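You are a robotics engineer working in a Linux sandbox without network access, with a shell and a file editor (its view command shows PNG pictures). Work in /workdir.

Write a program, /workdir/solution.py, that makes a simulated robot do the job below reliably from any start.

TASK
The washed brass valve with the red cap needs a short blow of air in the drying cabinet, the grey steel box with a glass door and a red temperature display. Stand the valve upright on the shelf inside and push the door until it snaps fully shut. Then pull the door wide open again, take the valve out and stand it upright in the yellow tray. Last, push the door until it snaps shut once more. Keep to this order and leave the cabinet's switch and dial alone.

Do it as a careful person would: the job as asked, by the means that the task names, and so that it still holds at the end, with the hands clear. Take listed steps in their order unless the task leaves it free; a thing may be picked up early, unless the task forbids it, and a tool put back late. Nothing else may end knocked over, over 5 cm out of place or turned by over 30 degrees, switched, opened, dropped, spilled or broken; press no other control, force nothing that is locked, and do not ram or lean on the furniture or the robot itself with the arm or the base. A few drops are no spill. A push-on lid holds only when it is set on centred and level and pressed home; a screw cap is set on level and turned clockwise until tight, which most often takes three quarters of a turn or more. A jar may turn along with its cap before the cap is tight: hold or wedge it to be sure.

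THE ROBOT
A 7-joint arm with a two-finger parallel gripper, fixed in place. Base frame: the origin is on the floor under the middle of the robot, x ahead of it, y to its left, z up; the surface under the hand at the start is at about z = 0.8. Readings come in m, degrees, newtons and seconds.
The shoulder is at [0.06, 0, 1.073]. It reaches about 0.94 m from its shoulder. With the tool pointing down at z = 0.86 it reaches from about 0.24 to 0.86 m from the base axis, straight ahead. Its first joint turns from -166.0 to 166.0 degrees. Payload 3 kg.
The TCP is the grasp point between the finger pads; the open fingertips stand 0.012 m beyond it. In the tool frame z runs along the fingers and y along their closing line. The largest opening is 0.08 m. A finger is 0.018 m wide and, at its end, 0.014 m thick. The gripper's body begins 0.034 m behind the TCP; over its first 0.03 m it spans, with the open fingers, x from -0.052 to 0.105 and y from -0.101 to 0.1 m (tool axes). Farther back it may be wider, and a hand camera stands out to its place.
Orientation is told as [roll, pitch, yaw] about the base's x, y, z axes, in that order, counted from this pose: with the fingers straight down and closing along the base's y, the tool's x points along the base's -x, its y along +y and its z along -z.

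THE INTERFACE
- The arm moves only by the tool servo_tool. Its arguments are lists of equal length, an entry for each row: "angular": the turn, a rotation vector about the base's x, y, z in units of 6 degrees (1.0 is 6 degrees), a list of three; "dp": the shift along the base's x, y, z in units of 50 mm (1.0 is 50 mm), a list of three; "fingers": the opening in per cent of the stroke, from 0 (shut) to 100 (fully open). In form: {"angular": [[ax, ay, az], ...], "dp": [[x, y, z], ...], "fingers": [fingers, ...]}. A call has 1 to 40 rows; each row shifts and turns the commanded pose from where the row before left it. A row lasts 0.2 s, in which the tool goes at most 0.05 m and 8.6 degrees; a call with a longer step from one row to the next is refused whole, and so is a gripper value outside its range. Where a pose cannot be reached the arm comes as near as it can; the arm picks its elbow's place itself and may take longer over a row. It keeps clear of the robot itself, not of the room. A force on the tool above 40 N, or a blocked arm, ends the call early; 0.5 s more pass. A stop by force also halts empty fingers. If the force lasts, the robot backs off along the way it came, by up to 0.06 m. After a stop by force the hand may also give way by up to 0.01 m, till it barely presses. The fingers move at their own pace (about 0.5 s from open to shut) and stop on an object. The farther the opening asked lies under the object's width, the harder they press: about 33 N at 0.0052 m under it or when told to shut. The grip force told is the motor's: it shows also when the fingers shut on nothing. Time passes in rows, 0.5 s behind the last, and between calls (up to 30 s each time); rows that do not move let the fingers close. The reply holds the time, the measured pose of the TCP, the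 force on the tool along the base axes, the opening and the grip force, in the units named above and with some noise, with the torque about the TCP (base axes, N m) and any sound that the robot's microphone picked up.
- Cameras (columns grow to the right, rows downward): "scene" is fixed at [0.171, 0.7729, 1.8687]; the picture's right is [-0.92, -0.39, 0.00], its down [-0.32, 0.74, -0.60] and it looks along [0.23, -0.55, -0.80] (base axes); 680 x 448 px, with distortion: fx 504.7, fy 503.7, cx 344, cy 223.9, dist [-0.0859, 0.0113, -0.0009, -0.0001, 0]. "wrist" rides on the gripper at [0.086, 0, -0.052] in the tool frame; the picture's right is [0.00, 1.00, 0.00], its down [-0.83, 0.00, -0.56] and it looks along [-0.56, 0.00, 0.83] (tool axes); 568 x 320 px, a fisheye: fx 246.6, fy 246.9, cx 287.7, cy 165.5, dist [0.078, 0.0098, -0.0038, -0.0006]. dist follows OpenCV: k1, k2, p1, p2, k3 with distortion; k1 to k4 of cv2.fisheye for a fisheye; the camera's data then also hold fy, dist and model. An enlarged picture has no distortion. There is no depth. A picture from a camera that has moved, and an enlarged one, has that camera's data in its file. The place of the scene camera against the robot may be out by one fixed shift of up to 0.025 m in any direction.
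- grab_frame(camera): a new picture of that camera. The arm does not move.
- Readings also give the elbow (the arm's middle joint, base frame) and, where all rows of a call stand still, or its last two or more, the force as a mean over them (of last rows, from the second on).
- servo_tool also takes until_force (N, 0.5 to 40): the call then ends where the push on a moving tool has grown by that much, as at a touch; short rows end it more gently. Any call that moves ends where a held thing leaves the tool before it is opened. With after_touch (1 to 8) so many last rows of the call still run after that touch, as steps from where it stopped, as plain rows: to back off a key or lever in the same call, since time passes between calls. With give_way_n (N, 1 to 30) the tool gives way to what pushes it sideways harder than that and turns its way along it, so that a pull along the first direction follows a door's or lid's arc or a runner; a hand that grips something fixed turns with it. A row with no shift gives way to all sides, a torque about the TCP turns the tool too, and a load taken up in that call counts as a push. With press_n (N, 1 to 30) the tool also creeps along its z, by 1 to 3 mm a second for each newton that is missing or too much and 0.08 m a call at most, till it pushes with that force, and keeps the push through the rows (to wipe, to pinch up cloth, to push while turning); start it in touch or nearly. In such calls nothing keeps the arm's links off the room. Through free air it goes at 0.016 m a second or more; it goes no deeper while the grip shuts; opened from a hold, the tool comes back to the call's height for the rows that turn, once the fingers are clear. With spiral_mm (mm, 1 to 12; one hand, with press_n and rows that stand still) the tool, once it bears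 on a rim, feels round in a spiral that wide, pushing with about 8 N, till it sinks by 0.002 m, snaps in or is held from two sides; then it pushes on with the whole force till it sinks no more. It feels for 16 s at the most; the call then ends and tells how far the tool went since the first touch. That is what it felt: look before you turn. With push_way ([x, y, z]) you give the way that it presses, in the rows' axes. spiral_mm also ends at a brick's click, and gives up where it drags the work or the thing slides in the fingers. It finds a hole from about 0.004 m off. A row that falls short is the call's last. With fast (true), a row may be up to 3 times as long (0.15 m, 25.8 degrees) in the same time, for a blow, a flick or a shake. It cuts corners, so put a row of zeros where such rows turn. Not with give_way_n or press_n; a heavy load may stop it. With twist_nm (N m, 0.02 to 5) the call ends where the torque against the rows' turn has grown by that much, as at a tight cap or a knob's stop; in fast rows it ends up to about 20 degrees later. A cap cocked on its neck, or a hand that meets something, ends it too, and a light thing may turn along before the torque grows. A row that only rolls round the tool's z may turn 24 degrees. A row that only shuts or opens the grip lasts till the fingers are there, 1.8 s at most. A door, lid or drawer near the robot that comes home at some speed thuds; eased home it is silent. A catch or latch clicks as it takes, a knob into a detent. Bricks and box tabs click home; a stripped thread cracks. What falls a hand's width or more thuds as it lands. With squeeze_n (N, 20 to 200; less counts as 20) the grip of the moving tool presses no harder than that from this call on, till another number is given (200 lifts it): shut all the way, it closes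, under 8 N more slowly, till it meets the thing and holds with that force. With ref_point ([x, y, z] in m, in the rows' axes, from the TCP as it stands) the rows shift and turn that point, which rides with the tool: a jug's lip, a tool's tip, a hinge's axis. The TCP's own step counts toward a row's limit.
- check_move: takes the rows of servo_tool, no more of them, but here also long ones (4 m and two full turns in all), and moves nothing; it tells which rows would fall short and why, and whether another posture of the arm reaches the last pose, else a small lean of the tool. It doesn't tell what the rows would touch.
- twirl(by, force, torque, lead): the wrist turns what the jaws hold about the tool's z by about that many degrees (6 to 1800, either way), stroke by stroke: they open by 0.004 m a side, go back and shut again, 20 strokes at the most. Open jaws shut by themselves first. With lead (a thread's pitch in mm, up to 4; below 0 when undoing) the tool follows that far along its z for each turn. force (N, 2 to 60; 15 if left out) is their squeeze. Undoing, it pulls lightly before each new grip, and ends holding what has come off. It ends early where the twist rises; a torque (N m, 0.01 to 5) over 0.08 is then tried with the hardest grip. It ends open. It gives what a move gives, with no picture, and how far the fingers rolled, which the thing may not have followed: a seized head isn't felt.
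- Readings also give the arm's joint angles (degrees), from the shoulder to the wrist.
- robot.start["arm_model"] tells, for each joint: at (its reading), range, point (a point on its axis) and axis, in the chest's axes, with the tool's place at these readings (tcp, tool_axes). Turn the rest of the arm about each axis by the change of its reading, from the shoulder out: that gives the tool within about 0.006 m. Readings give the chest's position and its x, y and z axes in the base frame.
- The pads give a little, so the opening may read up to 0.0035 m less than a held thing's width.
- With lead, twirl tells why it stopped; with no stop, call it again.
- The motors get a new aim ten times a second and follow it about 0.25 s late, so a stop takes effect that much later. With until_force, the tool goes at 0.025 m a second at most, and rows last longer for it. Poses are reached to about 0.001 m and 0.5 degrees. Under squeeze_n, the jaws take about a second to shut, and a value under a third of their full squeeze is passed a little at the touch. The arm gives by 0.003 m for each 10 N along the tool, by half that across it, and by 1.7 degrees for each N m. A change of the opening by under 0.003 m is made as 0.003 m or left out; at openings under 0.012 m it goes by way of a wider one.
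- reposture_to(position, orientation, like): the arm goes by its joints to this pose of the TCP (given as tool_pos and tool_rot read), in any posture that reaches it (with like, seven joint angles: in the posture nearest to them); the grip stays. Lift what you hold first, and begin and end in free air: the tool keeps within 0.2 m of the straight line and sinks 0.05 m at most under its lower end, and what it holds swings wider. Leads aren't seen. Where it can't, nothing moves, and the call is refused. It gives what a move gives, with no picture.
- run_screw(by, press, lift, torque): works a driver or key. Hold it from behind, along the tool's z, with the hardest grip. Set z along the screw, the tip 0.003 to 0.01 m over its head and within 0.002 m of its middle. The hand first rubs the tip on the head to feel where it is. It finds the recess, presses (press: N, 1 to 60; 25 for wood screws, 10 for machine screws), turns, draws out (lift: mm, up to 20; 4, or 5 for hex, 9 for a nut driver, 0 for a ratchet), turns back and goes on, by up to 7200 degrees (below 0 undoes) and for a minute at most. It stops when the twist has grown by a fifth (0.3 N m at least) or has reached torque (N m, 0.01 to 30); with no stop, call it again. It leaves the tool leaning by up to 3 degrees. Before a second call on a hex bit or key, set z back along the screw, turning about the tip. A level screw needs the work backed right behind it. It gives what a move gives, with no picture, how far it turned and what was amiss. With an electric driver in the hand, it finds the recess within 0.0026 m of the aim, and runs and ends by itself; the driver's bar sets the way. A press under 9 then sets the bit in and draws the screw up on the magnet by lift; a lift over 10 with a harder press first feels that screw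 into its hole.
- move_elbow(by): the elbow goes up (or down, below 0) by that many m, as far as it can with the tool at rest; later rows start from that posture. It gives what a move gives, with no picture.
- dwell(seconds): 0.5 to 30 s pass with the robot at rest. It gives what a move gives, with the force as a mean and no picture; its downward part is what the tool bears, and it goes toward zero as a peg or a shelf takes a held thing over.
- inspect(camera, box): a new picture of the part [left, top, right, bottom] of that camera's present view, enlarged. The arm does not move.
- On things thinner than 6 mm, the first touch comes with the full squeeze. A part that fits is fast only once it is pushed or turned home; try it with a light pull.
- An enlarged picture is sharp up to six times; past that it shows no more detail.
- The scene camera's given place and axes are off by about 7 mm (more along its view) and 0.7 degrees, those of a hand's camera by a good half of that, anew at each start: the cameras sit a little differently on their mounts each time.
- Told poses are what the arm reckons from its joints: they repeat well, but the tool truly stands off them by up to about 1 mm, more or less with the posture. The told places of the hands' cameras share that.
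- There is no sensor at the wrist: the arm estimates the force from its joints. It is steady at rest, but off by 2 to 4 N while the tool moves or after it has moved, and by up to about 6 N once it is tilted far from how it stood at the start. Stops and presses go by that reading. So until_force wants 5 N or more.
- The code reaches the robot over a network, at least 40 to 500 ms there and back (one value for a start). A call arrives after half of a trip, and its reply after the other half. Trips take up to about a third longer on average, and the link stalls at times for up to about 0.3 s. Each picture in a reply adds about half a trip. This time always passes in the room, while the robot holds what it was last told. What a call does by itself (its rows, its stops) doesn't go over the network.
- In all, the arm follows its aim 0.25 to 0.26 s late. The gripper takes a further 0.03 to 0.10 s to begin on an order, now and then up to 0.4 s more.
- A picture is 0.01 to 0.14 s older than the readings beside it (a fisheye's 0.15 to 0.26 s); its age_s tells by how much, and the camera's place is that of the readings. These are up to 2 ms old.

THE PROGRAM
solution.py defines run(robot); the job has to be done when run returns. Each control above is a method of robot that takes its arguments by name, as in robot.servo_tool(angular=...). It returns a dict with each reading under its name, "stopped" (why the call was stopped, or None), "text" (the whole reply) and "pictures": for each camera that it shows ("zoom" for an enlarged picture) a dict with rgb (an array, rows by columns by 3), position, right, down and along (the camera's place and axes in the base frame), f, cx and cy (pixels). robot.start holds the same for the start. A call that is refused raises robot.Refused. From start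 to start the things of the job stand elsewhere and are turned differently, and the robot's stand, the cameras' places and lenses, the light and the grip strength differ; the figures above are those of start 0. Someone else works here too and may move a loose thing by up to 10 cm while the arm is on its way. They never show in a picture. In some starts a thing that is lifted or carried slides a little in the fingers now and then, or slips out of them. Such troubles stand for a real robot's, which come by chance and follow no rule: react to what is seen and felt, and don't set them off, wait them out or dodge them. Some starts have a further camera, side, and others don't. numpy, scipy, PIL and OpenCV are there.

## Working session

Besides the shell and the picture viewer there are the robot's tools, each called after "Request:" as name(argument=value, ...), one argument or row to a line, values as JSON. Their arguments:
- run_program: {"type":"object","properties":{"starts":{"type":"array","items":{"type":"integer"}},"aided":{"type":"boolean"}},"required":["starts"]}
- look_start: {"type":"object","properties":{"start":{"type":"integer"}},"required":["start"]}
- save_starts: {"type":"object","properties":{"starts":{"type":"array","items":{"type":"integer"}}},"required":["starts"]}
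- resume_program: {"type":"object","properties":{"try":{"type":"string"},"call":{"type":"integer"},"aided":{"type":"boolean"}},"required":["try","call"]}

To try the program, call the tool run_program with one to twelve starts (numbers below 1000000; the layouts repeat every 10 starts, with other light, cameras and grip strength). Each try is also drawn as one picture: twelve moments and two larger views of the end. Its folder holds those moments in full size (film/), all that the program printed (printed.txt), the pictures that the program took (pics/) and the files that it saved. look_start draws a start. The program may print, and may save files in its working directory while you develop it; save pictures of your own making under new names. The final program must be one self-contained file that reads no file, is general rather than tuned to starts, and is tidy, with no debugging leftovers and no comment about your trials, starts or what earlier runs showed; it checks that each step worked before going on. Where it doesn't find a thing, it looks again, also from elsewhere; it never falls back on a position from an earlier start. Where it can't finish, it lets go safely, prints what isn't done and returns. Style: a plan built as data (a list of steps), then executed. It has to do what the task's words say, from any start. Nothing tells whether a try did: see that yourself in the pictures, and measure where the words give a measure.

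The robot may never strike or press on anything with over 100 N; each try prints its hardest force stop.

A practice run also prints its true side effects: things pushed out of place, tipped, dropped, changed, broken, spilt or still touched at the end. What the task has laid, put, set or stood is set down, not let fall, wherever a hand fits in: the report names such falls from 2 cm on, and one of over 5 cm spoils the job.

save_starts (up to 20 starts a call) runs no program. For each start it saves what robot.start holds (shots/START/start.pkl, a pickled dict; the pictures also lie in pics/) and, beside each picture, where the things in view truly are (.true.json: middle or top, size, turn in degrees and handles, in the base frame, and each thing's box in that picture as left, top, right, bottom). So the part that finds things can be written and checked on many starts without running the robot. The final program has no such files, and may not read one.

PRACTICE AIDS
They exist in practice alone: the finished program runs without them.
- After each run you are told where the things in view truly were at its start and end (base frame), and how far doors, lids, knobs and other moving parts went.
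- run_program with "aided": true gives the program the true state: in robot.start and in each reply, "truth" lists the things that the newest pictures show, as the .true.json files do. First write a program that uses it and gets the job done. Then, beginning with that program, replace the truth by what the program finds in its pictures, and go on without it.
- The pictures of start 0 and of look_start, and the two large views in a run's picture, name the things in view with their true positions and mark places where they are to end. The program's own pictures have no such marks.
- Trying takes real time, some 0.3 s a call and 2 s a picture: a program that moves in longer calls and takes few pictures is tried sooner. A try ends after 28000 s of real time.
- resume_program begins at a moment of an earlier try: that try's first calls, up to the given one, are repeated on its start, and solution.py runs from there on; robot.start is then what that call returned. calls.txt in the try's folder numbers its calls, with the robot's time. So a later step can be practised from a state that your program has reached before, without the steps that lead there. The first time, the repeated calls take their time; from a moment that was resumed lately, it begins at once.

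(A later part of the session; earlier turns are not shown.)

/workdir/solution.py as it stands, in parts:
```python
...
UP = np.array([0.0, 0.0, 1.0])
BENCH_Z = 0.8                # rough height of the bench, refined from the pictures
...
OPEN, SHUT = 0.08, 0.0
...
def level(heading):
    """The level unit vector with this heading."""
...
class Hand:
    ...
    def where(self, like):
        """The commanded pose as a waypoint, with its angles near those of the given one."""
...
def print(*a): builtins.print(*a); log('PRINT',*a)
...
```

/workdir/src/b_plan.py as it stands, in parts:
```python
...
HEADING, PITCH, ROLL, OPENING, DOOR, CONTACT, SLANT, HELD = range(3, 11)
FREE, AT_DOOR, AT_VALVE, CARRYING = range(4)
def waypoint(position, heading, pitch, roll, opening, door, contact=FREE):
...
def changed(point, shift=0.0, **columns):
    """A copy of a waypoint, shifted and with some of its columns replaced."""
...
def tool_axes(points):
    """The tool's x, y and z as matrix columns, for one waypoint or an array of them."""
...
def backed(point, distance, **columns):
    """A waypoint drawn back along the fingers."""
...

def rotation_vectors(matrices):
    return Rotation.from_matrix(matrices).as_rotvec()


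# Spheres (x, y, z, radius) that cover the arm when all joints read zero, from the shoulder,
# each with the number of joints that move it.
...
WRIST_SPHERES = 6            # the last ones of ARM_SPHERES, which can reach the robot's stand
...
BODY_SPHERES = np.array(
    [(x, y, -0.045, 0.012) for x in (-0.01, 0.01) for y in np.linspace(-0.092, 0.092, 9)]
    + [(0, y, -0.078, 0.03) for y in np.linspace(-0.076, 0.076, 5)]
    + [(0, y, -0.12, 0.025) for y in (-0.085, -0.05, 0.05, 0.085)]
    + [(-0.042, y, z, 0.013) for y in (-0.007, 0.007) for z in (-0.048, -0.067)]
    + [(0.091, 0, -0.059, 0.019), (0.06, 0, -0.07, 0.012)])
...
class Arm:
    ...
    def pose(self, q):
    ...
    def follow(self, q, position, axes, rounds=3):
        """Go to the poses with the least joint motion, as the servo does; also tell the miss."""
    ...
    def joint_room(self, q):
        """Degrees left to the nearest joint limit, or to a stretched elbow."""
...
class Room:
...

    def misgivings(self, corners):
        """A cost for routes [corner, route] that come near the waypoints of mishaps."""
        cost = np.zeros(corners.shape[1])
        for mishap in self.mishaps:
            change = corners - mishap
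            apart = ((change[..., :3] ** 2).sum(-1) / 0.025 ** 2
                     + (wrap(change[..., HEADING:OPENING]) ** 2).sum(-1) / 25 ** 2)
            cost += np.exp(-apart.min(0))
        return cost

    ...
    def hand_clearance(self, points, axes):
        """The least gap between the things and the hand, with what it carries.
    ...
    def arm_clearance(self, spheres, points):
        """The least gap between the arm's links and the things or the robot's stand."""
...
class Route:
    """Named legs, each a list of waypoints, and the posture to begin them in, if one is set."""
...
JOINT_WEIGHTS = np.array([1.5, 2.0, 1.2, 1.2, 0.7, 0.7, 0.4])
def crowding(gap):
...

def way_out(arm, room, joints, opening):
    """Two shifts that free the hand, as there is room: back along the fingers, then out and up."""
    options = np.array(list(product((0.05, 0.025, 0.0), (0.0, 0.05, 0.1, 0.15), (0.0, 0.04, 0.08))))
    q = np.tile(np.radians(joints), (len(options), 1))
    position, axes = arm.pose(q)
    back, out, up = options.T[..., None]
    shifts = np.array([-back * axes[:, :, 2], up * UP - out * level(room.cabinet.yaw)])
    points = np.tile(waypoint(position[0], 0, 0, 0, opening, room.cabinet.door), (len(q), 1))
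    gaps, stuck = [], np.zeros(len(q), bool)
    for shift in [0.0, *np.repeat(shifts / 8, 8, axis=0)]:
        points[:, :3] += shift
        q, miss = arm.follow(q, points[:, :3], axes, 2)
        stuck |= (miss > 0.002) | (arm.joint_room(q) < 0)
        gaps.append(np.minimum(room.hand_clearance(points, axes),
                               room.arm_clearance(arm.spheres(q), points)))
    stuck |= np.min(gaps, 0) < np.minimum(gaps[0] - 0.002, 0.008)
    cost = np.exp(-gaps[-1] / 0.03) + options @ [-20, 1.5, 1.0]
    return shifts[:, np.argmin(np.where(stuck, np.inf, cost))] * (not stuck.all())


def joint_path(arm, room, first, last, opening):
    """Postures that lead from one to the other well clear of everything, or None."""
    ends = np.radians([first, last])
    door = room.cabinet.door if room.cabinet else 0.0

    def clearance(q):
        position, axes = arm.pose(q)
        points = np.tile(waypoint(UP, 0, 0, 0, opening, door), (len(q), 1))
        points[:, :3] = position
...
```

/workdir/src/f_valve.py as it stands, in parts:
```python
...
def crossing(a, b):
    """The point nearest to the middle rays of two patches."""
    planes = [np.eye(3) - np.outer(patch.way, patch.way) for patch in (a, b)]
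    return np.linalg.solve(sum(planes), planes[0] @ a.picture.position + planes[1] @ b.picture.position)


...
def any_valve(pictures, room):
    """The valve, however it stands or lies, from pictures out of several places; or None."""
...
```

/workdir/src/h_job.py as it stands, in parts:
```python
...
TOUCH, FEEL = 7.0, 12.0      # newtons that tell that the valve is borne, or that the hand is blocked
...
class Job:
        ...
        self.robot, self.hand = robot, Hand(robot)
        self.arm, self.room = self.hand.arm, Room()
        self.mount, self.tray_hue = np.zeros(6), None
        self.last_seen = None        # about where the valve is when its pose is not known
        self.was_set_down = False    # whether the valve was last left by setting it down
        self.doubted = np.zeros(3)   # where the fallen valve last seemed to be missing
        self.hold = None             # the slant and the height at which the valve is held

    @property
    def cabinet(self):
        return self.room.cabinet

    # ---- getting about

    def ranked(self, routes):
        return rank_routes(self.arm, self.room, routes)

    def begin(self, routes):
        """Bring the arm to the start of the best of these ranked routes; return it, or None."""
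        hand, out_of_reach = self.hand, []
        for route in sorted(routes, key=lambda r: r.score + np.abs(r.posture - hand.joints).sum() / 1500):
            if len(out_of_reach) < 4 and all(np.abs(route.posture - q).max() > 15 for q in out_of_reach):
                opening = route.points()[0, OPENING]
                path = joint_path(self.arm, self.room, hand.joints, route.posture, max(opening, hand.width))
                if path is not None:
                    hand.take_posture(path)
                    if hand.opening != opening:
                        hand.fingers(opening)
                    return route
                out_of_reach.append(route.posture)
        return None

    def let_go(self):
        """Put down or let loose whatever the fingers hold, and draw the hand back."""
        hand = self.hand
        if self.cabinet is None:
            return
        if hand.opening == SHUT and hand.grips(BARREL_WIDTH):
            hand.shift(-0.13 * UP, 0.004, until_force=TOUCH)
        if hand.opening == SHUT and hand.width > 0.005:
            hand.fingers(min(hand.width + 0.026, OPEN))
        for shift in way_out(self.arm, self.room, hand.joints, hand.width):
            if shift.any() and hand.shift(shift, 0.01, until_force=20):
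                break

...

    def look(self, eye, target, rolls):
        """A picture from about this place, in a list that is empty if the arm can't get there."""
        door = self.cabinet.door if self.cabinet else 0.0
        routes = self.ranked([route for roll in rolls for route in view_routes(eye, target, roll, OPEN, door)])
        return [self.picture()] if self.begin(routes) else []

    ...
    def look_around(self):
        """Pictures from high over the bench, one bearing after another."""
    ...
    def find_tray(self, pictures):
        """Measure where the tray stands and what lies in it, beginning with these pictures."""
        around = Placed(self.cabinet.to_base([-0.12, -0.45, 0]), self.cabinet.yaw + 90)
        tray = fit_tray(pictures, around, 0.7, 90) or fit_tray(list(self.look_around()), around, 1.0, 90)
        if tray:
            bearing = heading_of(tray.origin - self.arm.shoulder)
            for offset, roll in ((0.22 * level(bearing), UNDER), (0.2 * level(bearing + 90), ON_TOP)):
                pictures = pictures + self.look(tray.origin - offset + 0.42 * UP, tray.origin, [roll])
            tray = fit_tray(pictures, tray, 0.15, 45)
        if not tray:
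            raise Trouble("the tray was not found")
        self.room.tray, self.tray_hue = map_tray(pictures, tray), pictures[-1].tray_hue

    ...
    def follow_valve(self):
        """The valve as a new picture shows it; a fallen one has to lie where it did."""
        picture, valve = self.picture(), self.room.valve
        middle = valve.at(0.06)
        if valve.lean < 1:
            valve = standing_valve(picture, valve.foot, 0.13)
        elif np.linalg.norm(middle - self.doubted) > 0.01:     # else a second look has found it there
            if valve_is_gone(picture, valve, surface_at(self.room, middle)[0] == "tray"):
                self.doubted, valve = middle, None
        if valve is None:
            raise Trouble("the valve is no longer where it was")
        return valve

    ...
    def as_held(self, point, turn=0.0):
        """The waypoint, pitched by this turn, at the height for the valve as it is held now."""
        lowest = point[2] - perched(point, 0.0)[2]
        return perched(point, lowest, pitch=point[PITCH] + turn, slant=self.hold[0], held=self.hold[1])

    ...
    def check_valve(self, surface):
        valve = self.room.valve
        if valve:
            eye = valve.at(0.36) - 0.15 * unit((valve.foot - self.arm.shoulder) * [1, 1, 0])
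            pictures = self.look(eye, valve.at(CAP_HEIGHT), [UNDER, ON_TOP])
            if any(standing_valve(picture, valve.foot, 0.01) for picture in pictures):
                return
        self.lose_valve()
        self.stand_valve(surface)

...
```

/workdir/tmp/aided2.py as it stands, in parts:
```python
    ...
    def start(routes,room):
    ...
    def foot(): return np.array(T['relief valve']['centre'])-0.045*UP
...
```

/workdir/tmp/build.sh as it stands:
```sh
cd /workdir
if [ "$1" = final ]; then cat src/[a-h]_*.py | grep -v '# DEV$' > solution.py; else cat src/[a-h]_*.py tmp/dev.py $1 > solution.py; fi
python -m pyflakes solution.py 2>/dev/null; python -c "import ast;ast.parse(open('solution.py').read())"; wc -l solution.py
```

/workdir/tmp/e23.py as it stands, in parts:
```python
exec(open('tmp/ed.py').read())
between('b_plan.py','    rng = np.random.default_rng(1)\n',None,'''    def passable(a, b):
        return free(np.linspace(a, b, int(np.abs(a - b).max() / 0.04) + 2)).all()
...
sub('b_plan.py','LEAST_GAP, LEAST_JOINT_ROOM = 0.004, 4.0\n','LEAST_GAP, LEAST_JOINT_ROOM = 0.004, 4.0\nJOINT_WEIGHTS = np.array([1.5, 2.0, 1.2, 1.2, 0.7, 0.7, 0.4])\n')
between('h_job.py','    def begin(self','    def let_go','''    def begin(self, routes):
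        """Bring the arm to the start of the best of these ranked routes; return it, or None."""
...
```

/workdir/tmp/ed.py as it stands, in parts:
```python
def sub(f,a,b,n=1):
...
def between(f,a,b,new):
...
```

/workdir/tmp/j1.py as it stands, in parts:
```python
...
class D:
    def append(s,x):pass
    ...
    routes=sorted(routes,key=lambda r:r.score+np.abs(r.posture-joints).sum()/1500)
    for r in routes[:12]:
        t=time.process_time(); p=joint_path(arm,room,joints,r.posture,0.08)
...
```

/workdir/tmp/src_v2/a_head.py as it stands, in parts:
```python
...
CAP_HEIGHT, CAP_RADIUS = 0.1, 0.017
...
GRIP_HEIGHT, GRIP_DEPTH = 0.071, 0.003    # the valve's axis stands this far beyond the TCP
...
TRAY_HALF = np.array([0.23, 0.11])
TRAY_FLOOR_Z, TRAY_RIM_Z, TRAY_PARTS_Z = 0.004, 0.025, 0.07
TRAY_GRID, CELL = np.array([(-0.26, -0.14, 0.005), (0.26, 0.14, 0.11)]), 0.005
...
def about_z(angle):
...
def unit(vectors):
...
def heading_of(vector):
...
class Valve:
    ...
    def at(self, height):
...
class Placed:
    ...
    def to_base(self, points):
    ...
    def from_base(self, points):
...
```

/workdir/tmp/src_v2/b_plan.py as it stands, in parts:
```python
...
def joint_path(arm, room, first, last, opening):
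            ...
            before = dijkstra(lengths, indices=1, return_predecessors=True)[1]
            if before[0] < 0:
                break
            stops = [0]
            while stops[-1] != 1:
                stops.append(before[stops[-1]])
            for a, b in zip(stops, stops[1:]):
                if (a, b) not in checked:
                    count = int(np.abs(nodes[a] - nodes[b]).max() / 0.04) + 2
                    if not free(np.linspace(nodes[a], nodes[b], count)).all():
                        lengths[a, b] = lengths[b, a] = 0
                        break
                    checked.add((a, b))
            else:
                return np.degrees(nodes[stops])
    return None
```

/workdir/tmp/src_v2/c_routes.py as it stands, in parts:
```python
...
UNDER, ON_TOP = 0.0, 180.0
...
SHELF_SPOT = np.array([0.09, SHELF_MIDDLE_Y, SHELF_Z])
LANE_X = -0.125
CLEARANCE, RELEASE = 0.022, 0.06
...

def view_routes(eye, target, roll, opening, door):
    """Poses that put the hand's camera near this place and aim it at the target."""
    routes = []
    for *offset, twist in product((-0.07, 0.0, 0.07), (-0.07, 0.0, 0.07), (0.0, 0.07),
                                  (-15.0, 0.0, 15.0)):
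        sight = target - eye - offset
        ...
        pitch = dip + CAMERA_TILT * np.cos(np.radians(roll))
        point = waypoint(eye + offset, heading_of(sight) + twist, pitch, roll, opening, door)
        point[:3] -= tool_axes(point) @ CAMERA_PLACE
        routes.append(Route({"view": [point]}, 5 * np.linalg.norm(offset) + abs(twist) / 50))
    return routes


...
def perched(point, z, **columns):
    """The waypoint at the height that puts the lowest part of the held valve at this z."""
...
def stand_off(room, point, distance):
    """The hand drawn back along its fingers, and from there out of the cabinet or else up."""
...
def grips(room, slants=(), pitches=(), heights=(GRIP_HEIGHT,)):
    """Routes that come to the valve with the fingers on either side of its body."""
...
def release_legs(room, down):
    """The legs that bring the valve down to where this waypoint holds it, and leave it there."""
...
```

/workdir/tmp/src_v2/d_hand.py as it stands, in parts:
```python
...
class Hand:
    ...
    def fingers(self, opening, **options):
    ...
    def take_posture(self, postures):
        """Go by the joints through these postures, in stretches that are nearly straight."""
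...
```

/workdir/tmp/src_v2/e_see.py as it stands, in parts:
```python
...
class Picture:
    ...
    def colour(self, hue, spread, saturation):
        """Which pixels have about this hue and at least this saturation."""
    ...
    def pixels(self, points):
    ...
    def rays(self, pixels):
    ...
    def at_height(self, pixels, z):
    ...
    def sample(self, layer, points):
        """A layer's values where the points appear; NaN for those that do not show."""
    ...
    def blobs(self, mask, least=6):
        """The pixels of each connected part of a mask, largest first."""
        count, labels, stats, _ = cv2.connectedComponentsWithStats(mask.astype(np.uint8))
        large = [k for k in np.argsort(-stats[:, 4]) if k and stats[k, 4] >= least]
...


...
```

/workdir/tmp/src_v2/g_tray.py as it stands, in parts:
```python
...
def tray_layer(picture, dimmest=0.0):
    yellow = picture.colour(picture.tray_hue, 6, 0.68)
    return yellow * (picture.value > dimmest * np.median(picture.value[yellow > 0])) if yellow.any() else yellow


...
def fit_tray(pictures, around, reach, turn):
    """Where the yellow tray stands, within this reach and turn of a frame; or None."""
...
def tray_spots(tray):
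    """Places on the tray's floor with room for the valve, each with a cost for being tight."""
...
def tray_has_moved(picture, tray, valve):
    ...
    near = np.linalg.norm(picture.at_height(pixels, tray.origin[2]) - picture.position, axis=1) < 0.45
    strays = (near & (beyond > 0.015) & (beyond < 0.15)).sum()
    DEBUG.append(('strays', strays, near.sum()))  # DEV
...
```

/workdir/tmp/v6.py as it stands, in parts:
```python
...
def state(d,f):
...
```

```bash
cd /workdir && cat > tmp/e24.py <<'EOF'
exec(open('tmp/ed.py').read())
between('b_plan.py','def joint_path(',None,'''def posture_gaps(arm, room, q, opening):
    """For each posture, the room left to the hand, the arm, the arm itself, the bench and the stand."""
    position, axes = arm.pose(q)
    points = np.tile(waypoint(UP, 0, 0, 0, opening, room.door), (len(q), 1))
    points[:, :3] = position
    spheres = arm.spheres(q)
    hand = position[:, None] + np.r_[BODY_SPHERES[:, :3], [[0, 0, 0]]] @ axes.transpose(0, 2, 1)
    own = np.linalg.norm(hand[:, :, None] - spheres[:, None, :-WRIST_SPHERES], axis=-1)
    return np.array([room.hand_clearance(points, axes), room.arm_clearance(spheres, points),
                     own.min((1, 2)) - 0.06, hand[..., 2].min(1) - BENCH_Z - 0.15, position[:, 0] + 0.1])


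def way_out(arm, room, joints, opening):
    """Two shifts that free the hand, as there is room: back along the fingers, then out and up."""
    options = np.array(list(product((0.05, 0.025, 0.0), (0.0, 0.05, 0.1, 0.15), (0.0, 0.04, 0.08))))
    q = np.tile(np.radians(joints), (len(options), 1))
    position, axes = arm.pose(q)
    back, out, up = options.T[..., None]
    shifts = np.array([-back * axes[:, :, 2], up * UP - out * level(room.cabinet.yaw)])
    gaps, stuck = [], np.zeros(len(q), bool)
    for shift in [0.0, *np.repeat(shifts / 8, 8, axis=0)]:
        position += shift
        q, miss = arm.follow(q, position, axes, 2)
        stuck |= (miss > 0.002) | (arm.joint_room(q) < 0)
        gaps.append(posture_gaps(arm, room, q, opening)[:2].min(0))
    stuck |= np.min(gaps, 0) < np.minimum(gaps[0] - 0.002, 0.008)
    cost = np.exp(-gaps[-1] / 0.03) + options @ [-20, 1.5, 1.0]
    return [] if stuck.all() else shifts[:, np.argmin(np.where(stuck, np.inf, cost))]


def shortest_way(lengths, passable):
    """The stops of the shortest way from node 0 to node 1 over links that prove passable, or None."""
    checked = set()
    for _ in range(400):
        before = dijkstra(lengths, indices=1, return_predecessors=True)[1]
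        if before[0] < 0:
            return None
        stops = [0]
        while stops[-1] != 1:
            stops.append(before[stops[-1]])
        for a, b in zip(stops, stops[1:]):
            if (a, b) not in checked and not passable(a, b):
                lengths[a, b] = lengths[b, a] = 0
                break
            checked.add((a, b))
        else:
            return stops
    return None


def joint_path(arm, room, first, last, opening):
    """Postures that lead from one to the other well clear of everything, or None.

    Near the two ends the gaps may be as small as they are there; farther off they have to grow.
    """
    ends = np.radians([first, last])
    at_ends = posture_gaps(arm, room, ends, opening)[:, None] - 0.004

    def free(q):
        wanted = (at_ends + growth * np.abs(q[:, None] - ends).max(2)).min(2)
        return (posture_gaps(arm, room, q, opening) > np.minimum(wanted, margin)).all(0)

    def passable(a, b):
        return free(np.linspace(nodes[a], nodes[b], int(np.abs(nodes[a] - nodes[b]).max() / 0.04) + 2)).all()

    rng = np.random.default_rng(1)
    for spread, growth, margin in ((0.5, 0.06, 0.04), (0.8, 0.06, 0.04), (0.6, 0.03, 0.03), (1.0, 0.015, 0.025)):
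        nodes = ends
        if passable(0, 1):
            return np.degrees(ends)
        # The stops to choose from: the ends with the hand raised, and postures strewn between them.
        raised = np.repeat(ends, 25, axis=0)
        position, axes = arm.pose(raised)
        position += rng.uniform((-0.15, -0.15, 0.02), (0.15, 0.15, 0.25), position.shape)
        strewn = ends[0] + rng.uniform(-0.2, 1.2, (600, 1)).clip(0, 1) * (ends[1] - ends[0])
        strewn += rng.normal(0, spread, strewn.shape) * rng.uniform(0.3, 1, (600, 1))
        nodes = np.r_[arm.follow(raised, position, axes, 5)[0], strewn]
        nodes = np.r_[ends, nodes[(arm.joint_room(nodes) > 8) & free(nodes)][:220]]
        lengths = np.linalg.norm((nodes[:, None] - nodes) * JOINT_WEIGHTS, axis=2) + 0.1
        for k, reach in product((0, 1), (0.12, 0.3, 0.6)):
            ways = nodes - ends[k]
            blocked = ~free(ends[k] + ways * reach / np.abs(ways).max(1, keepdims=True).clip(reach))
            lengths[k, blocked] = lengths[blocked, k] = 0
        stops = shortest_way(lengths, passable)
        if stops:
            return np.degrees(nodes[stops])
    return None


''')
between('b_plan.py','def way_out(arm','def posture_gaps(','')
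sub('b_plan.py','''    def misgivings(self''','''    @property
    def door(self):
        return self.cabinet.door if self.cabinet else 0.0

    def misgivings(self''')
sub('h_job.py','''        door = self.cabinet.door if self.cabinet else 0.0
        routes = self.ranked([route for roll in rolls for route in view_routes(eye, target, roll, OPEN, door)])
''','''        routes = self.ranked([route for roll in rolls for route in view_routes(eye, target, roll, self.room.door)])
''')
sub('h_job.py','''            door = self.cabinet.door if self.cabinet else 0.0
            view = waypoint(place, bearing, 80, UNDER, OPEN, door)''','''            view = waypoint(place, bearing, 80, UNDER, OPEN, self.room.door)''')
sub('c_routes.py','def view_routes(eye, target, roll, opening, door):','def view_routes(eye, target, roll, door):')
sub('c_routes.py','pitch, roll, opening, door)\n        point[:3] -=','pitch, roll, OPEN, door)\n        point[:3] -=')
sub('c_routes.py','room.cabinet.door','room.door',3)
EOF
python tmp/e24.py && sed -i 's/routes\[:12\]/routes[:1]+routes[7:8]/' tmp/j1.py && python tmp/j1.py; sh tmp/build.sh; grep -c "def way_out" solution.py
```

```text
2.98 [112.  62. -90. 127.  52.  77. 106.] [-0.102 -0.212  0.139] [ 66.856 105.    180.   ] 3 2.0
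3.13 [ -38.   52.   84.  119.  -55.   93. -176.] [-0.099 -0.205  0.136] [ 66.856 115.    180.   ] 5 4.5
2041 solution.py
1
```

```bash
cd /workdir && sh tmp/build.sh final; awk 'length>100{n++} END{print n, "lines over 100"}' solution.py; for f in src/*.py; do awk -v f=$f 'length>108 && !/# DEV$/{print f":"NR": "length}' $f; done | tr '\n' ' '; cat > tmp/unused.py <<'EOF'
import ast,collections,re
s=open('solution.py').read(); t=ast.parse(s)
words=collections.Counter(re.findall(r'[A-Za-z_][A-Za-z_0-9]*',re.sub(r'#.*|""".*?"""','',s)))
names=set()
for n in ast.walk(t):
    if isinstance(n,(ast.FunctionDef,ast.ClassDef)): names.add(n.name)
    if isinstance(n,ast.alias): names.add(n.asname or n.name)
    if isinstance(n,ast.Name) and isinstance(n.ctx,ast.Store): names.add(n.id)
    if isinstance(n,ast.Attribute) and isinstance(n.ctx,ast.Store): names.add(n.attr)
print('once:',[n for n in names if words[n]==1])
for f in ast.walk(t):
    if isinstance(f,ast.FunctionDef):
        loads={n.id for n in ast.walk(f) if isinstance(n,ast.Name) and isinstance(n.ctx,ast.Load)}
        st={n.id for n in ast.walk(f) if isinstance(n,ast.Name) and isinstance(n.ctx,ast.Store)}|{a.arg for a in f.args.args}
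        u=st-loads-{'_','self'}
        if u: print(f.name,u)
EOF
python tmp/unused.py; grep -n "\.mount\b" solution.py | cut -c1-120
```

```text
1972 solution.py
51 lines over 100
src/b_plan.py:410: 109 src/b_plan.py:413: 113 src/c_routes.py:131: 109 src/c_routes.py:206: 131 src/c_routes.py:218: 112 src/c_routes.py:250: 113 src/g_tray.py:5: 112 src/h_job.py:78: 115 src/h_job.py:97: 109 once: ['__getitem__', 'run']
blobs {'count'}
1015:        self.mount = mount
1535:        self.mount, self.tray_hue = np.zeros(6), None
1582:        return Picture(reply["pictures"]["wrist"], self.hand.width, self.mount, self.tray_hue)
1590:        return Picture(reply["pictures"]["zoom"], self.hand.width, self.mount)
1628:                    self.room.cabinet, self.mount = cabinet, mount
```

```bash
cd /workdir && for f in src/*.py; do awk -v f=$f 'length>100 && !/# DEV$/{print substr(f,5,1)":"$0}' $f; done
```

```text
a:        return np.hypot(self.distances[tuple(np.moveaxis(nearest.astype(int), -1, 0))], beyond) - CELL / 2
b:    heading, lean = np.radians(points[..., HEADING]), np.radians(points[..., PITCH] - points[..., SLANT])
b:    return np.stack([np.cos(heading) * np.sin(lean), np.sin(heading) * np.sin(lean), np.cos(lean)], -1)
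b:    """For each posture, the room left to the hand, the arm, the arm itself, the bench and the stand."""
b:                     own.min((1, 2)) - 0.06, hand[..., 2].min(1) - BENCH_Z - 0.15, position[:, 0] + 0.1])
b:    """The stops of the shortest way from node 0 to node 1 over links that prove passable, or None."""
b:        return free(np.linspace(nodes[a], nodes[b], int(np.abs(nodes[a] - nodes[b]).max() / 0.04) + 2)).all()
b:    for spread, growth, margin in ((0.5, 0.06, 0.04), (0.8, 0.06, 0.04), (0.6, 0.03, 0.03), (1.0, 0.015, 0.025)):
c:        free = changed(grip, CLEARANCE * UP + onward * min(1, 0.06 / (np.linalg.norm(onward) + 1e-6)))
c:        for pitch, held, opening in product([*pitches, *(lean + np.array(slants))], heights, openings):
c:    cost += pick.cost + abs(down[HEADING] - grip[HEADING]) / 600 + 2 * abs(x - LANE_X) + 3 * hop + 8 * travel
c:    """The waypoints that lie behind this place on the way through them, last first, but the start."""
c:    return [route for kind in kinds.values() for route in kind[::max(1, len(kind) // (2 * count))][:count]]
c:        for pick, end in product(picks, ends) if abs(end["down"][0][SLANT] - pick["grip"][0][SLANT]) < 1])
c:    return grips(room, pitches=(28.0, 42.0, 52.0, 64.0, 78.0, 90.0, 105.0), heights=(0.02, 0.045, 0.071))
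c:    """Ranked routes that lay the shut fingers over the fallen valve and draw it where it is freer."""
c:    for height, turn, length in product((0.02, 0.058, 0.08), (-120.0, -105.0, -90.0, -75.0, -60.0, 60.0, 75.0, 90.0, 105.0, 120.0),
c:        cost = 4 * crowding(np.sort(after.hand_clearance(holds, tool_axes(holds)))[-8:].mean() / 2) + 4 * length
c:            legs = {"view": [stand_off(room, ready, 0.04)[1]], "ready": [backed(ready, 0.04), ready],
c:        legs = {"over": [changed(sweep[0], 0.05 * UP, contact=FREE)], "ready": [changed(sweep[0], contact=FREE)],
d:        return np.diff(path[:, :3], axis=0), rotation_vectors(axes[1:] @ axes[:-1].transpose(0, 2, 1))
e:            planes = np.cross(guess.to_base(middles) - picture.position, ways @ about_z(guess.yaw).T)
e:        return np.r_[tempered, state[4:] / np.repeat([0.003, 0.005], 3), (state[2] - BENCH_Z) / 0.001]
f:    likeness = np.interp(picture.hue - picture.tray_hue, [-30, -22, -5, -1, 8, 14], [0, 1, 1, 0.3, 0.3, 0])
f:            cap = picture.position + patch.way * (foot[2] + CAP_HEIGHT - picture.position[2]) / patch.way[2]
f:    return np.linalg.solve(sum(planes), planes[0] @ a.picture.position + planes[1] @ b.picture.position)
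f:    """The slant and the height at which the hand at this waypoint holds the valve; NaN if unseen."""
g:    return yellow * (picture.value > dimmest * np.median(picture.value[yellow > 0])) if yellow.any() else yellow
g:    seen = [np.min([picture.sample(tray_layer(picture), places + z * UP) for z in (0, TRAY_RIM_Z)], 0)
g:        turned = cv2.warpAffine(votes, cv2.getRotationMatrix2D((middle, middle), -angle, 1), votes.shape)
g:    clear = np.any([picture.sample(tray_layer(picture, 0.65), places) > 0.6 for picture in pictures], 0)
g:    pixels = pixels[np.linalg.norm(np.cross(picture.rays(pixels)[:, None], body), axis=-1).min(1) > 0.04]
g:    beyond = np.min([(np.abs(tray.from_base(picture.at_height(pixels, z))[:, :2]) - TRAY_HALF).max(1)
g:    near = np.linalg.norm(picture.at_height(pixels, tray.origin[2]) - picture.position, axis=1) < 0.45
h:TOUCH, FEEL = 7.0, 12.0      # newtons that tell that the valve is borne, or that the hand is blocked
h:        for route in sorted(routes, key=lambda r: r.score + np.abs(r.posture - hand.joints).sum() / 1500):
h:            if len(out_of_reach) < 4 and all(np.abs(route.posture - q).max() > 15 for q in out_of_reach):
h:                path = joint_path(self.arm, self.room, hand.joints, route.posture, max(opening, hand.width))
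h:        routes = self.ranked([route for roll in rolls for route in view_routes(eye, target, roll, self.room.door)])
h:        eyes = self.cabinet.to_base([(near, y - 0.13, 0.34), (near, y + 0.13, 0.34), (near - 0.16, y, 0.28)])
h:        tray = fit_tray(pictures, around, 0.7, 90) or fit_tray(list(self.look_around()), around, 1.0, 90)
h:            for offset, roll in ((0.22 * level(bearing), UNDER), (0.2 * level(bearing + 90), ON_TOP)):
h:                pictures = pictures + self.look(tray.origin - offset + 0.42 * UP, tray.origin, [roll])
h:            valve = any_valve(pictures, room) or any_valve(pictures + list(self.look_around()), room)
h:        """Forget the valve's pose, but for its being on what lies under this place or its old one."""
h:        elif np.linalg.norm(middle - self.doubted) > 0.01:     # else a second look has found it there
h:        return perched(point, lowest, pitch=point[PITCH] + turn, slant=self.hold[0], held=self.hold[1])
h:        """The waypoint pitched, as far as there is room, to undo the valve's tilt in the fingers."""
h:        routes = [Route({"here": [here], **release_legs(self.room, self.as_held(point, share * tilt))},
h:                        (1 - share) * abs(tilt) / 4, self.hand.joints) for share in np.linspace(0, 1, 6)]
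h:        spots = tray_spots(room.tray) if surface == "tray" else [(self.cabinet.to_base(SHELF_SPOT), 0.0)]
```

```bash
cd /workdir && cp -r src tmp/src_v3 && cat > tmp/e25.py <<'EOF'
exec(open('tmp/ed.py').read())
A,B,C,D,E,F,G,H='a_head.py b_plan.py c_routes.py d_hand.py e_see.py f_valve.py g_tray.py h_job.py'.split()
sub(A,'''        return np.hypot(self.distances[tuple(np.moveaxis(nearest.astype(int), -1, 0))], beyond) - CELL / 2''',
'''        within = self.distances[tuple(np.moveaxis(nearest.astype(int), -1, 0))]
        return np.hypot(within, beyond) - CELL / 2''')
sub(B,'''    heading, lean = np.radians(points[..., HEADING]), np.radians(points[..., PITCH] - points[..., SLANT])
    return np.stack([np.cos(heading) * np.sin(lean), np.sin(heading) * np.sin(lean), np.cos(lean)], -1)''',
'''    heading, lean = np.radians([points[..., HEADING], points[..., PITCH] - points[..., SLANT]])
    aside = np.sin(lean)
    return np.stack([aside * np.cos(heading), aside * np.sin(heading), np.cos(lean)], -1)''')
sub(B,'''"""For each posture, the room left to the hand, the arm, the arm itself, the bench and the stand."""''','''"""Gaps in each posture: of hand and arm to the room, of the hand to arm, bench and stand."""''')
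sub(B,'''                     own.min((1, 2)) - 0.06, hand[..., 2].min(1) - BENCH_Z - 0.15, position[:, 0] + 0.1])''','''                     own.min((1, 2)) - 0.06, hand[..., 2].min(1) - BENCH_Z - 0.15,
                     position[:, 0] + 0.1])''')
sub(B,'''"""The stops of the shortest way from node 0 to node 1 over links that prove passable, or None."""''','''"""The stops on the shortest way from node 0 to 1 over links that prove passable, or None."""''')
sub(B,'''        return free(np.linspace(nodes[a], nodes[b], int(np.abs(nodes[a] - nodes[b]).max() / 0.04) + 2)).all()''','''        count = int(np.abs(nodes[a] - nodes[b]).max() / 0.04) + 2
        return free(np.linspace(nodes[a], nodes[b], count)).all()''')
sub(B,'''    for spread, growth, margin in ((0.5, 0.06, 0.04), (0.8, 0.06, 0.04), (0.6, 0.03, 0.03), (1.0, 0.015, 0.025)):''','''    for spread, growth, margin in ((0.5, 0.06, 0.04), (0.8, 0.06, 0.04), (0.6, 0.03, 0.03),
                                   (1.0, 0.015, 0.025)):''')
sub(C,'''        free = changed(grip, CLEARANCE * UP + onward * min(1, 0.06 / (np.linalg.norm(onward) + 1e-6)))''','''        free = changed(grip, CLEARANCE * UP + unit(onward) * min(np.linalg.norm(onward), 0.06))''')
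sub(C,'''        for pitch, held, opening in product([*pitches, *(lean + np.array(slants))], heights, openings):''','''        slanted = [lean + slant for slant in slants]
        for pitch, held, opening in product([*pitches, *slanted], heights, openings):''')
sub(C,'''    cost += pick.cost + abs(down[HEADING] - grip[HEADING]) / 600 + 2 * abs(x - LANE_X) + 3 * hop + 8 * travel''','''    turn = abs(down[HEADING] - grip[HEADING])
    cost += pick.cost + turn / 600 + 2 * abs(x - LANE_X) + 3 * hop + 8 * travel''')
sub(C,'''"""The waypoints that lie behind this place on the way through them, last first, but the start."""''','''"""The waypoints already passed on the way to this place, last first, without the start."""''')
sub(C,'''    return [route for kind in kinds.values() for route in kind[::max(1, len(kind) // (2 * count))][:count]]''','''    return [route for kind in kinds.values()
            for route in kind[::max(1, len(kind) // (2 * count))][:count]]''')
sub(C,'''        for pick, end in product(picks, ends) if abs(end["down"][0][SLANT] - pick["grip"][0][SLANT]) < 1])''','''        for pick, end in product(picks, ends)
        if abs(end["down"][0][SLANT] - pick["grip"][0][SLANT]) < 1])''')
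sub(C,'''    return grips(room, pitches=(28.0, 42.0, 52.0, 64.0, 78.0, 90.0, 105.0), heights=(0.02, 0.045, 0.071))''','''    return grips(room, pitches=(28.0, 42.0, 52.0, 64.0, 78.0, 90.0, 105.0),
                 heights=(0.02, 0.045, GRIP_HEIGHT))''')
sub(C,'''"""Ranked routes that lay the shut fingers over the fallen valve and draw it where it is freer."""''','''"""Ranked routes that lay the shut fingers over the fallen valve and draw it into the open."""''')
sub(C,'''    for height, turn, length in product((0.02, 0.058, 0.08), (-120.0, -105.0, -90.0, -75.0, -60.0, 60.0, 75.0, 90.0, 105.0, 120.0),
                                        (0.03, 0.06, 0.09)):''','''    turns = np.r_[-120.0:-59:15, 60.0:121:15]
    for height, turn, length in product((0.02, 0.058, 0.08), turns, (0.03, 0.06, 0.09)):''')
sub(C,'''        cost = 4 * crowding(np.sort(after.hand_clearance(holds, tool_axes(holds)))[-8:].mean() / 2) + 4 * length''','''        best_gaps = np.sort(after.hand_clearance(holds, tool_axes(holds)))[-8:]
        cost = 4 * crowding(best_gaps.mean() / 2) + 4 * length''')
sub(C,'''            legs = {"view": [stand_off(room, ready, 0.04)[1]], "ready": [backed(ready, 0.04), ready],
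                    "touch": [touch], "rake": [changed(touch, by)],
                    "off": [changed(touch, by + 0.035 * UP)]}''','''            legs = {"view": [stand_off(room, ready, 0.04)[1]],
                    "ready": [backed(ready, 0.04), ready], "touch": [touch],
                    "rake": [changed(touch, by)], "off": [changed(touch, by + 0.035 * UP)]}''')
sub(C,'''        legs = {"over": [changed(sweep[0], 0.05 * UP, contact=FREE)], "ready": [changed(sweep[0], contact=FREE)],
''','''        ready = changed(sweep[0], contact=FREE)
        legs = {"over": [changed(ready, 0.05 * UP)], "ready": [ready],
''')
sub(D,'''        return np.diff(path[:, :3], axis=0), rotation_vectors(axes[1:] @ axes[:-1].transpose(0, 2, 1))''','''        turns = Rotation.from_matrix(axes[1:] @ axes[:-1].transpose(0, 2, 1))
        return np.diff(path[:, :3], axis=0), turns.as_rotvec()''')
between(B,'def rotation_vectors','# Spheres (x, y, z, radius)','')
sub(E,'''            planes = np.cross(guess.to_base(middles) - picture.position, ways @ about_z(guess.yaw).T)''','''            sights = guess.to_base(middles) - picture.position
            planes = np.cross(sights, ways @ about_z(guess.yaw).T)''')
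sub(E,'''        return np.r_[tempered, state[4:] / np.repeat([0.003, 0.005], 3), (state[2] - BENCH_Z) / 0.001]''','''        mount = state[4:] / np.repeat([0.003, 0.005], 3)
        return np.r_[tempered, mount, (state[2] - BENCH_Z) / 0.001]''')
sub(E,'        self.mount = mount\n','')
sub(E,'count, labels, stats, _ =','_, labels, stats, _ =')
sub(F,'''    likeness = np.interp(picture.hue - picture.tray_hue, [-30, -22, -5, -1, 8, 14], [0, 1, 1, 0.3, 0.3, 0])''','''    hue = picture.hue - picture.tray_hue
    likeness = np.interp(hue, [-30, -22, -5, -1, 8, 14], [0, 1, 1, 0.3, 0.3, 0])''')
sub(F,'''            cap = picture.position + patch.way * (foot[2] + CAP_HEIGHT - picture.position[2]) / patch.way[2]''','''            drop = foot[2] + CAP_HEIGHT - picture.position[2]
            cap = picture.position + patch.way * drop / patch.way[2]''')
sub(F,'''    planes = [np.eye(3) - np.outer(patch.way, patch.way) for patch in (a, b)]
    return np.linalg.solve(sum(planes), planes[0] @ a.picture.position + planes[1] @ b.picture.position)''','''    one, other = (np.eye(3) - np.outer(patch.way, patch.way) for patch in (a, b))
    return np.linalg.solve(one + other, one @ a.picture.position + other @ b.picture.position)''')
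sub(F,'''"""The slant and the height at which the hand at this waypoint holds the valve; NaN if unseen."""''','''"""The slant and height at which the hand at this waypoint holds the valve; NaN if unseen."""''')
sub(G,'''    yellow = picture.colour(picture.tray_hue, 6, 0.68)
    return yellow * (picture.value > dimmest * np.median(picture.value[yellow > 0])) if yellow.any() else yellow''','''    """Which pixels have the tray's yellow, and at least this share of its usual brightness."""
    yellow = picture.colour(picture.tray_hue, 6, 0.68)
    if yellow.any():
        yellow *= picture.value > dimmest * np.median(picture.value[yellow > 0])
    return yellow''')
sub(G,'''    seen = [np.min([picture.sample(tray_layer(picture), places + z * UP) for z in (0, TRAY_RIM_Z)], 0)
            for picture in pictures]''','''    places = np.array([places, places + TRAY_RIM_Z * UP])
    seen = [picture.sample(tray_layer(picture), places).min(0) for picture in pictures]''')
sub(G,'''        turned = cv2.warpAffine(votes, cv2.getRotationMatrix2D((middle, middle), -angle, 1), votes.shape)''','''        turning = cv2.getRotationMatrix2D((middle, middle), -angle, 1)
        turned = cv2.warpAffine(votes, turning, votes.shape)''')
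sub(G,'''    clear = np.any([picture.sample(tray_layer(picture, 0.65), places) > 0.6 for picture in pictures], 0)''','''    clear = np.any([picture.sample(tray_layer(picture, 0.65), places) > 0.6
                    for picture in pictures], 0)''')
between(G,'    pixels = pixels[np.linalg.norm(np.cross','    strays =','''    from_valve = np.linalg.norm(np.cross(picture.rays(pixels)[:, None], body), axis=-1).min(1)
    places = np.array([picture.at_height(pixels[from_valve > 0.04], tray.origin[2] + z)
                       for z in np.linspace(0, TRAY_RIM_Z, 4)])
    beyond = (np.abs(tray.from_base(places)[..., :2]) - TRAY_HALF).max(2).min(0)
    near = np.linalg.norm(places[0] - picture.position, axis=1) < 0.45
''')
sub(H,'''TOUCH, FEEL = 7.0, 12.0      # newtons that tell that the valve is borne, or that the hand is blocked''','''TOUCH, FEEL = 7.0, 12.0      # newtons that tell of a borne valve, and of a blocked hand''')
between(H,'        hand, out_of_reach = self.hand, []','    def let_go','''        hand, joints, barred = self.hand, self.hand.joints, []
        for route in sorted(routes, key=lambda r: r.score + np.abs(r.posture - joints).sum() / 1500):
            if len(barred) < 4 and all(np.abs(route.posture - q).max() > 15 for q in barred):
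                opening = route.points()[0, OPENING]
                widest = max(opening, hand.width)
                path = joint_path(self.arm, self.room, joints, route.posture, widest)
                if path is not None:
                    hand.take_posture(path)
                    if hand.opening != opening:
                        hand.fingers(opening)
                    return route
                barred.append(route.posture)
        return None

''')
sub(H,'''        routes = self.ranked([route for roll in rolls for route in view_routes(eye, target, roll, self.room.door)])
        return [self.picture()] if self.begin(routes) else []''','''        routes = view_routes(eye, target, rolls, self.room.door)
        return [self.picture()] if self.begin(self.ranked(routes)) else []''')
sub(C,'def view_routes(eye, target, roll, door):','def view_routes(eye, target, rolls, door):')
sub(C,'''    for *offset, twist in product((-0.07, 0.0, 0.07), (-0.07, 0.0, 0.07), (0.0, 0.07),
                                  (-15.0, 0.0, 15.0)):''','''    for roll, *offset, twist in product(rolls, (-0.07, 0.0, 0.07), (-0.07, 0.0, 0.07), (0.0, 0.07),
                                        (-15.0, 0.0, 15.0)):''')
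sub(H,'''        eyes = self.cabinet.to_base([(near, y - 0.13, 0.34), (near, y + 0.13, 0.34), (near - 0.16, y, 0.28)])
        return [picture for eye in eyes for picture in self.look(eye, place, [UNDER, ON_TOP])]''','''        eyes = [(near, y - 0.13, 0.34), (near, y + 0.13, 0.34), (near - 0.16, y, 0.28)]
        return [picture for eye in self.cabinet.to_base(eyes) for picture in self.look(eye, place)]''')
sub(H,'def look(self, eye, target, rolls):','def look(self, eye, target, rolls=(UNDER, ON_TOP)):')
sub(H,'self.look(eye, valve.at(CAP_HEIGHT), [UNDER, ON_TOP])','self.look(eye, valve.at(CAP_HEIGHT))')
between(H,'        tray = fit_tray(pictures, around, 0.7, 90)','            tray = fit_tray(pictures, tray, 0.15','''        tray = (fit_tray(pictures, around, 0.7, 90)
                or fit_tray(list(self.look_around()), around, 1.0, 90))
        if tray:
            bearing, above = heading_of(tray.origin - self.arm.shoulder), tray.origin + 0.42 * UP
            pictures = (pictures + self.look(above - 0.22 * level(bearing), tray.origin, [UNDER])
                        + self.look(above - 0.2 * level(bearing + 90), tray.origin, [ON_TOP]))
''')
sub(H,'''            valve = any_valve(pictures, room) or any_valve(pictures + list(self.look_around()), room)''','''            valve = any_valve(pictures, room) or any_valve([*pictures, *self.look_around()], room)''')
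sub(H,'''"""Forget the valve's pose, but for its being on what lies under this place or its old one."""''','''"""Forget the valve's pose; it is to be sought under this place, or where it was."""''')
sub(H,'''        """The valve as a new picture shows it; a fallen one has to lie where it did."""''','''        """The valve as a new picture shows it; a fallen one has to lie where it did.

        If it seemed gone before and was then found in the same place, it is not doubted again.
        """''')
sub(H,'''0.01:     # else a second look has found it there''','0.01:')
sub(H,'''        lowest = point[2] - perched(point, 0.0)[2]
        return perched(point, lowest, pitch=point[PITCH] + turn, slant=self.hold[0], held=self.hold[1])''','''        lowest, (slant, held) = point[2] - perched(point, 0.0)[2], self.hold
        return perched(point, lowest, pitch=point[PITCH] + turn, slant=slant, held=held)''')
sub(H,'''"""The waypoint pitched, as far as there is room, to undo the valve's tilt in the fingers."""''','''"""The waypoint pitched, as far as there is room, to undo the valve's tilt in the grip."""''')
sub(H,'''        routes = [Route({"here": [here], **release_legs(self.room, self.as_held(point, share * tilt))},
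                        (1 - share) * abs(tilt) / 4, self.hand.joints) for share in np.linspace(0, 1, 6)]''','''        routes = [Route({"here": [here], **release_legs(self.room, self.as_held(point, turn))},
                        abs(tilt - turn) / 4, self.hand.joints) for turn in np.linspace(0, tilt, 6)]''')
sub(H,'''        spots = tray_spots(room.tray) if surface == "tray" else [(self.cabinet.to_base(SHELF_SPOT), 0.0)]''','''        shelf = [(self.cabinet.to_base(SHELF_SPOT), 0.0)]
        spots = tray_spots(room.tray) if surface == "tray" else shelf''')
import glob
for f in sorted(glob.glob('src/*.py')):
    s=open(f).read().rstrip('\n')+('\n' if 'h_job' in f else '\n\n\n'); open(f,'w').write(s)
EOF
python tmp/e25.py; sh tmp/build.sh final; awk 'length>100{print NR": "length}' solution.py; python tmp/unused.py; grep -n -B1 -A1 -Pzo '\n\n\n\n+' solution.py | wc -l; grep -n "DEBUG\|DEV" solution.py; sh tmp/build.sh
```

```text
1996 solution.py
1571: 101
once: ['__getitem__', 'run']
0
2065 solution.py
```

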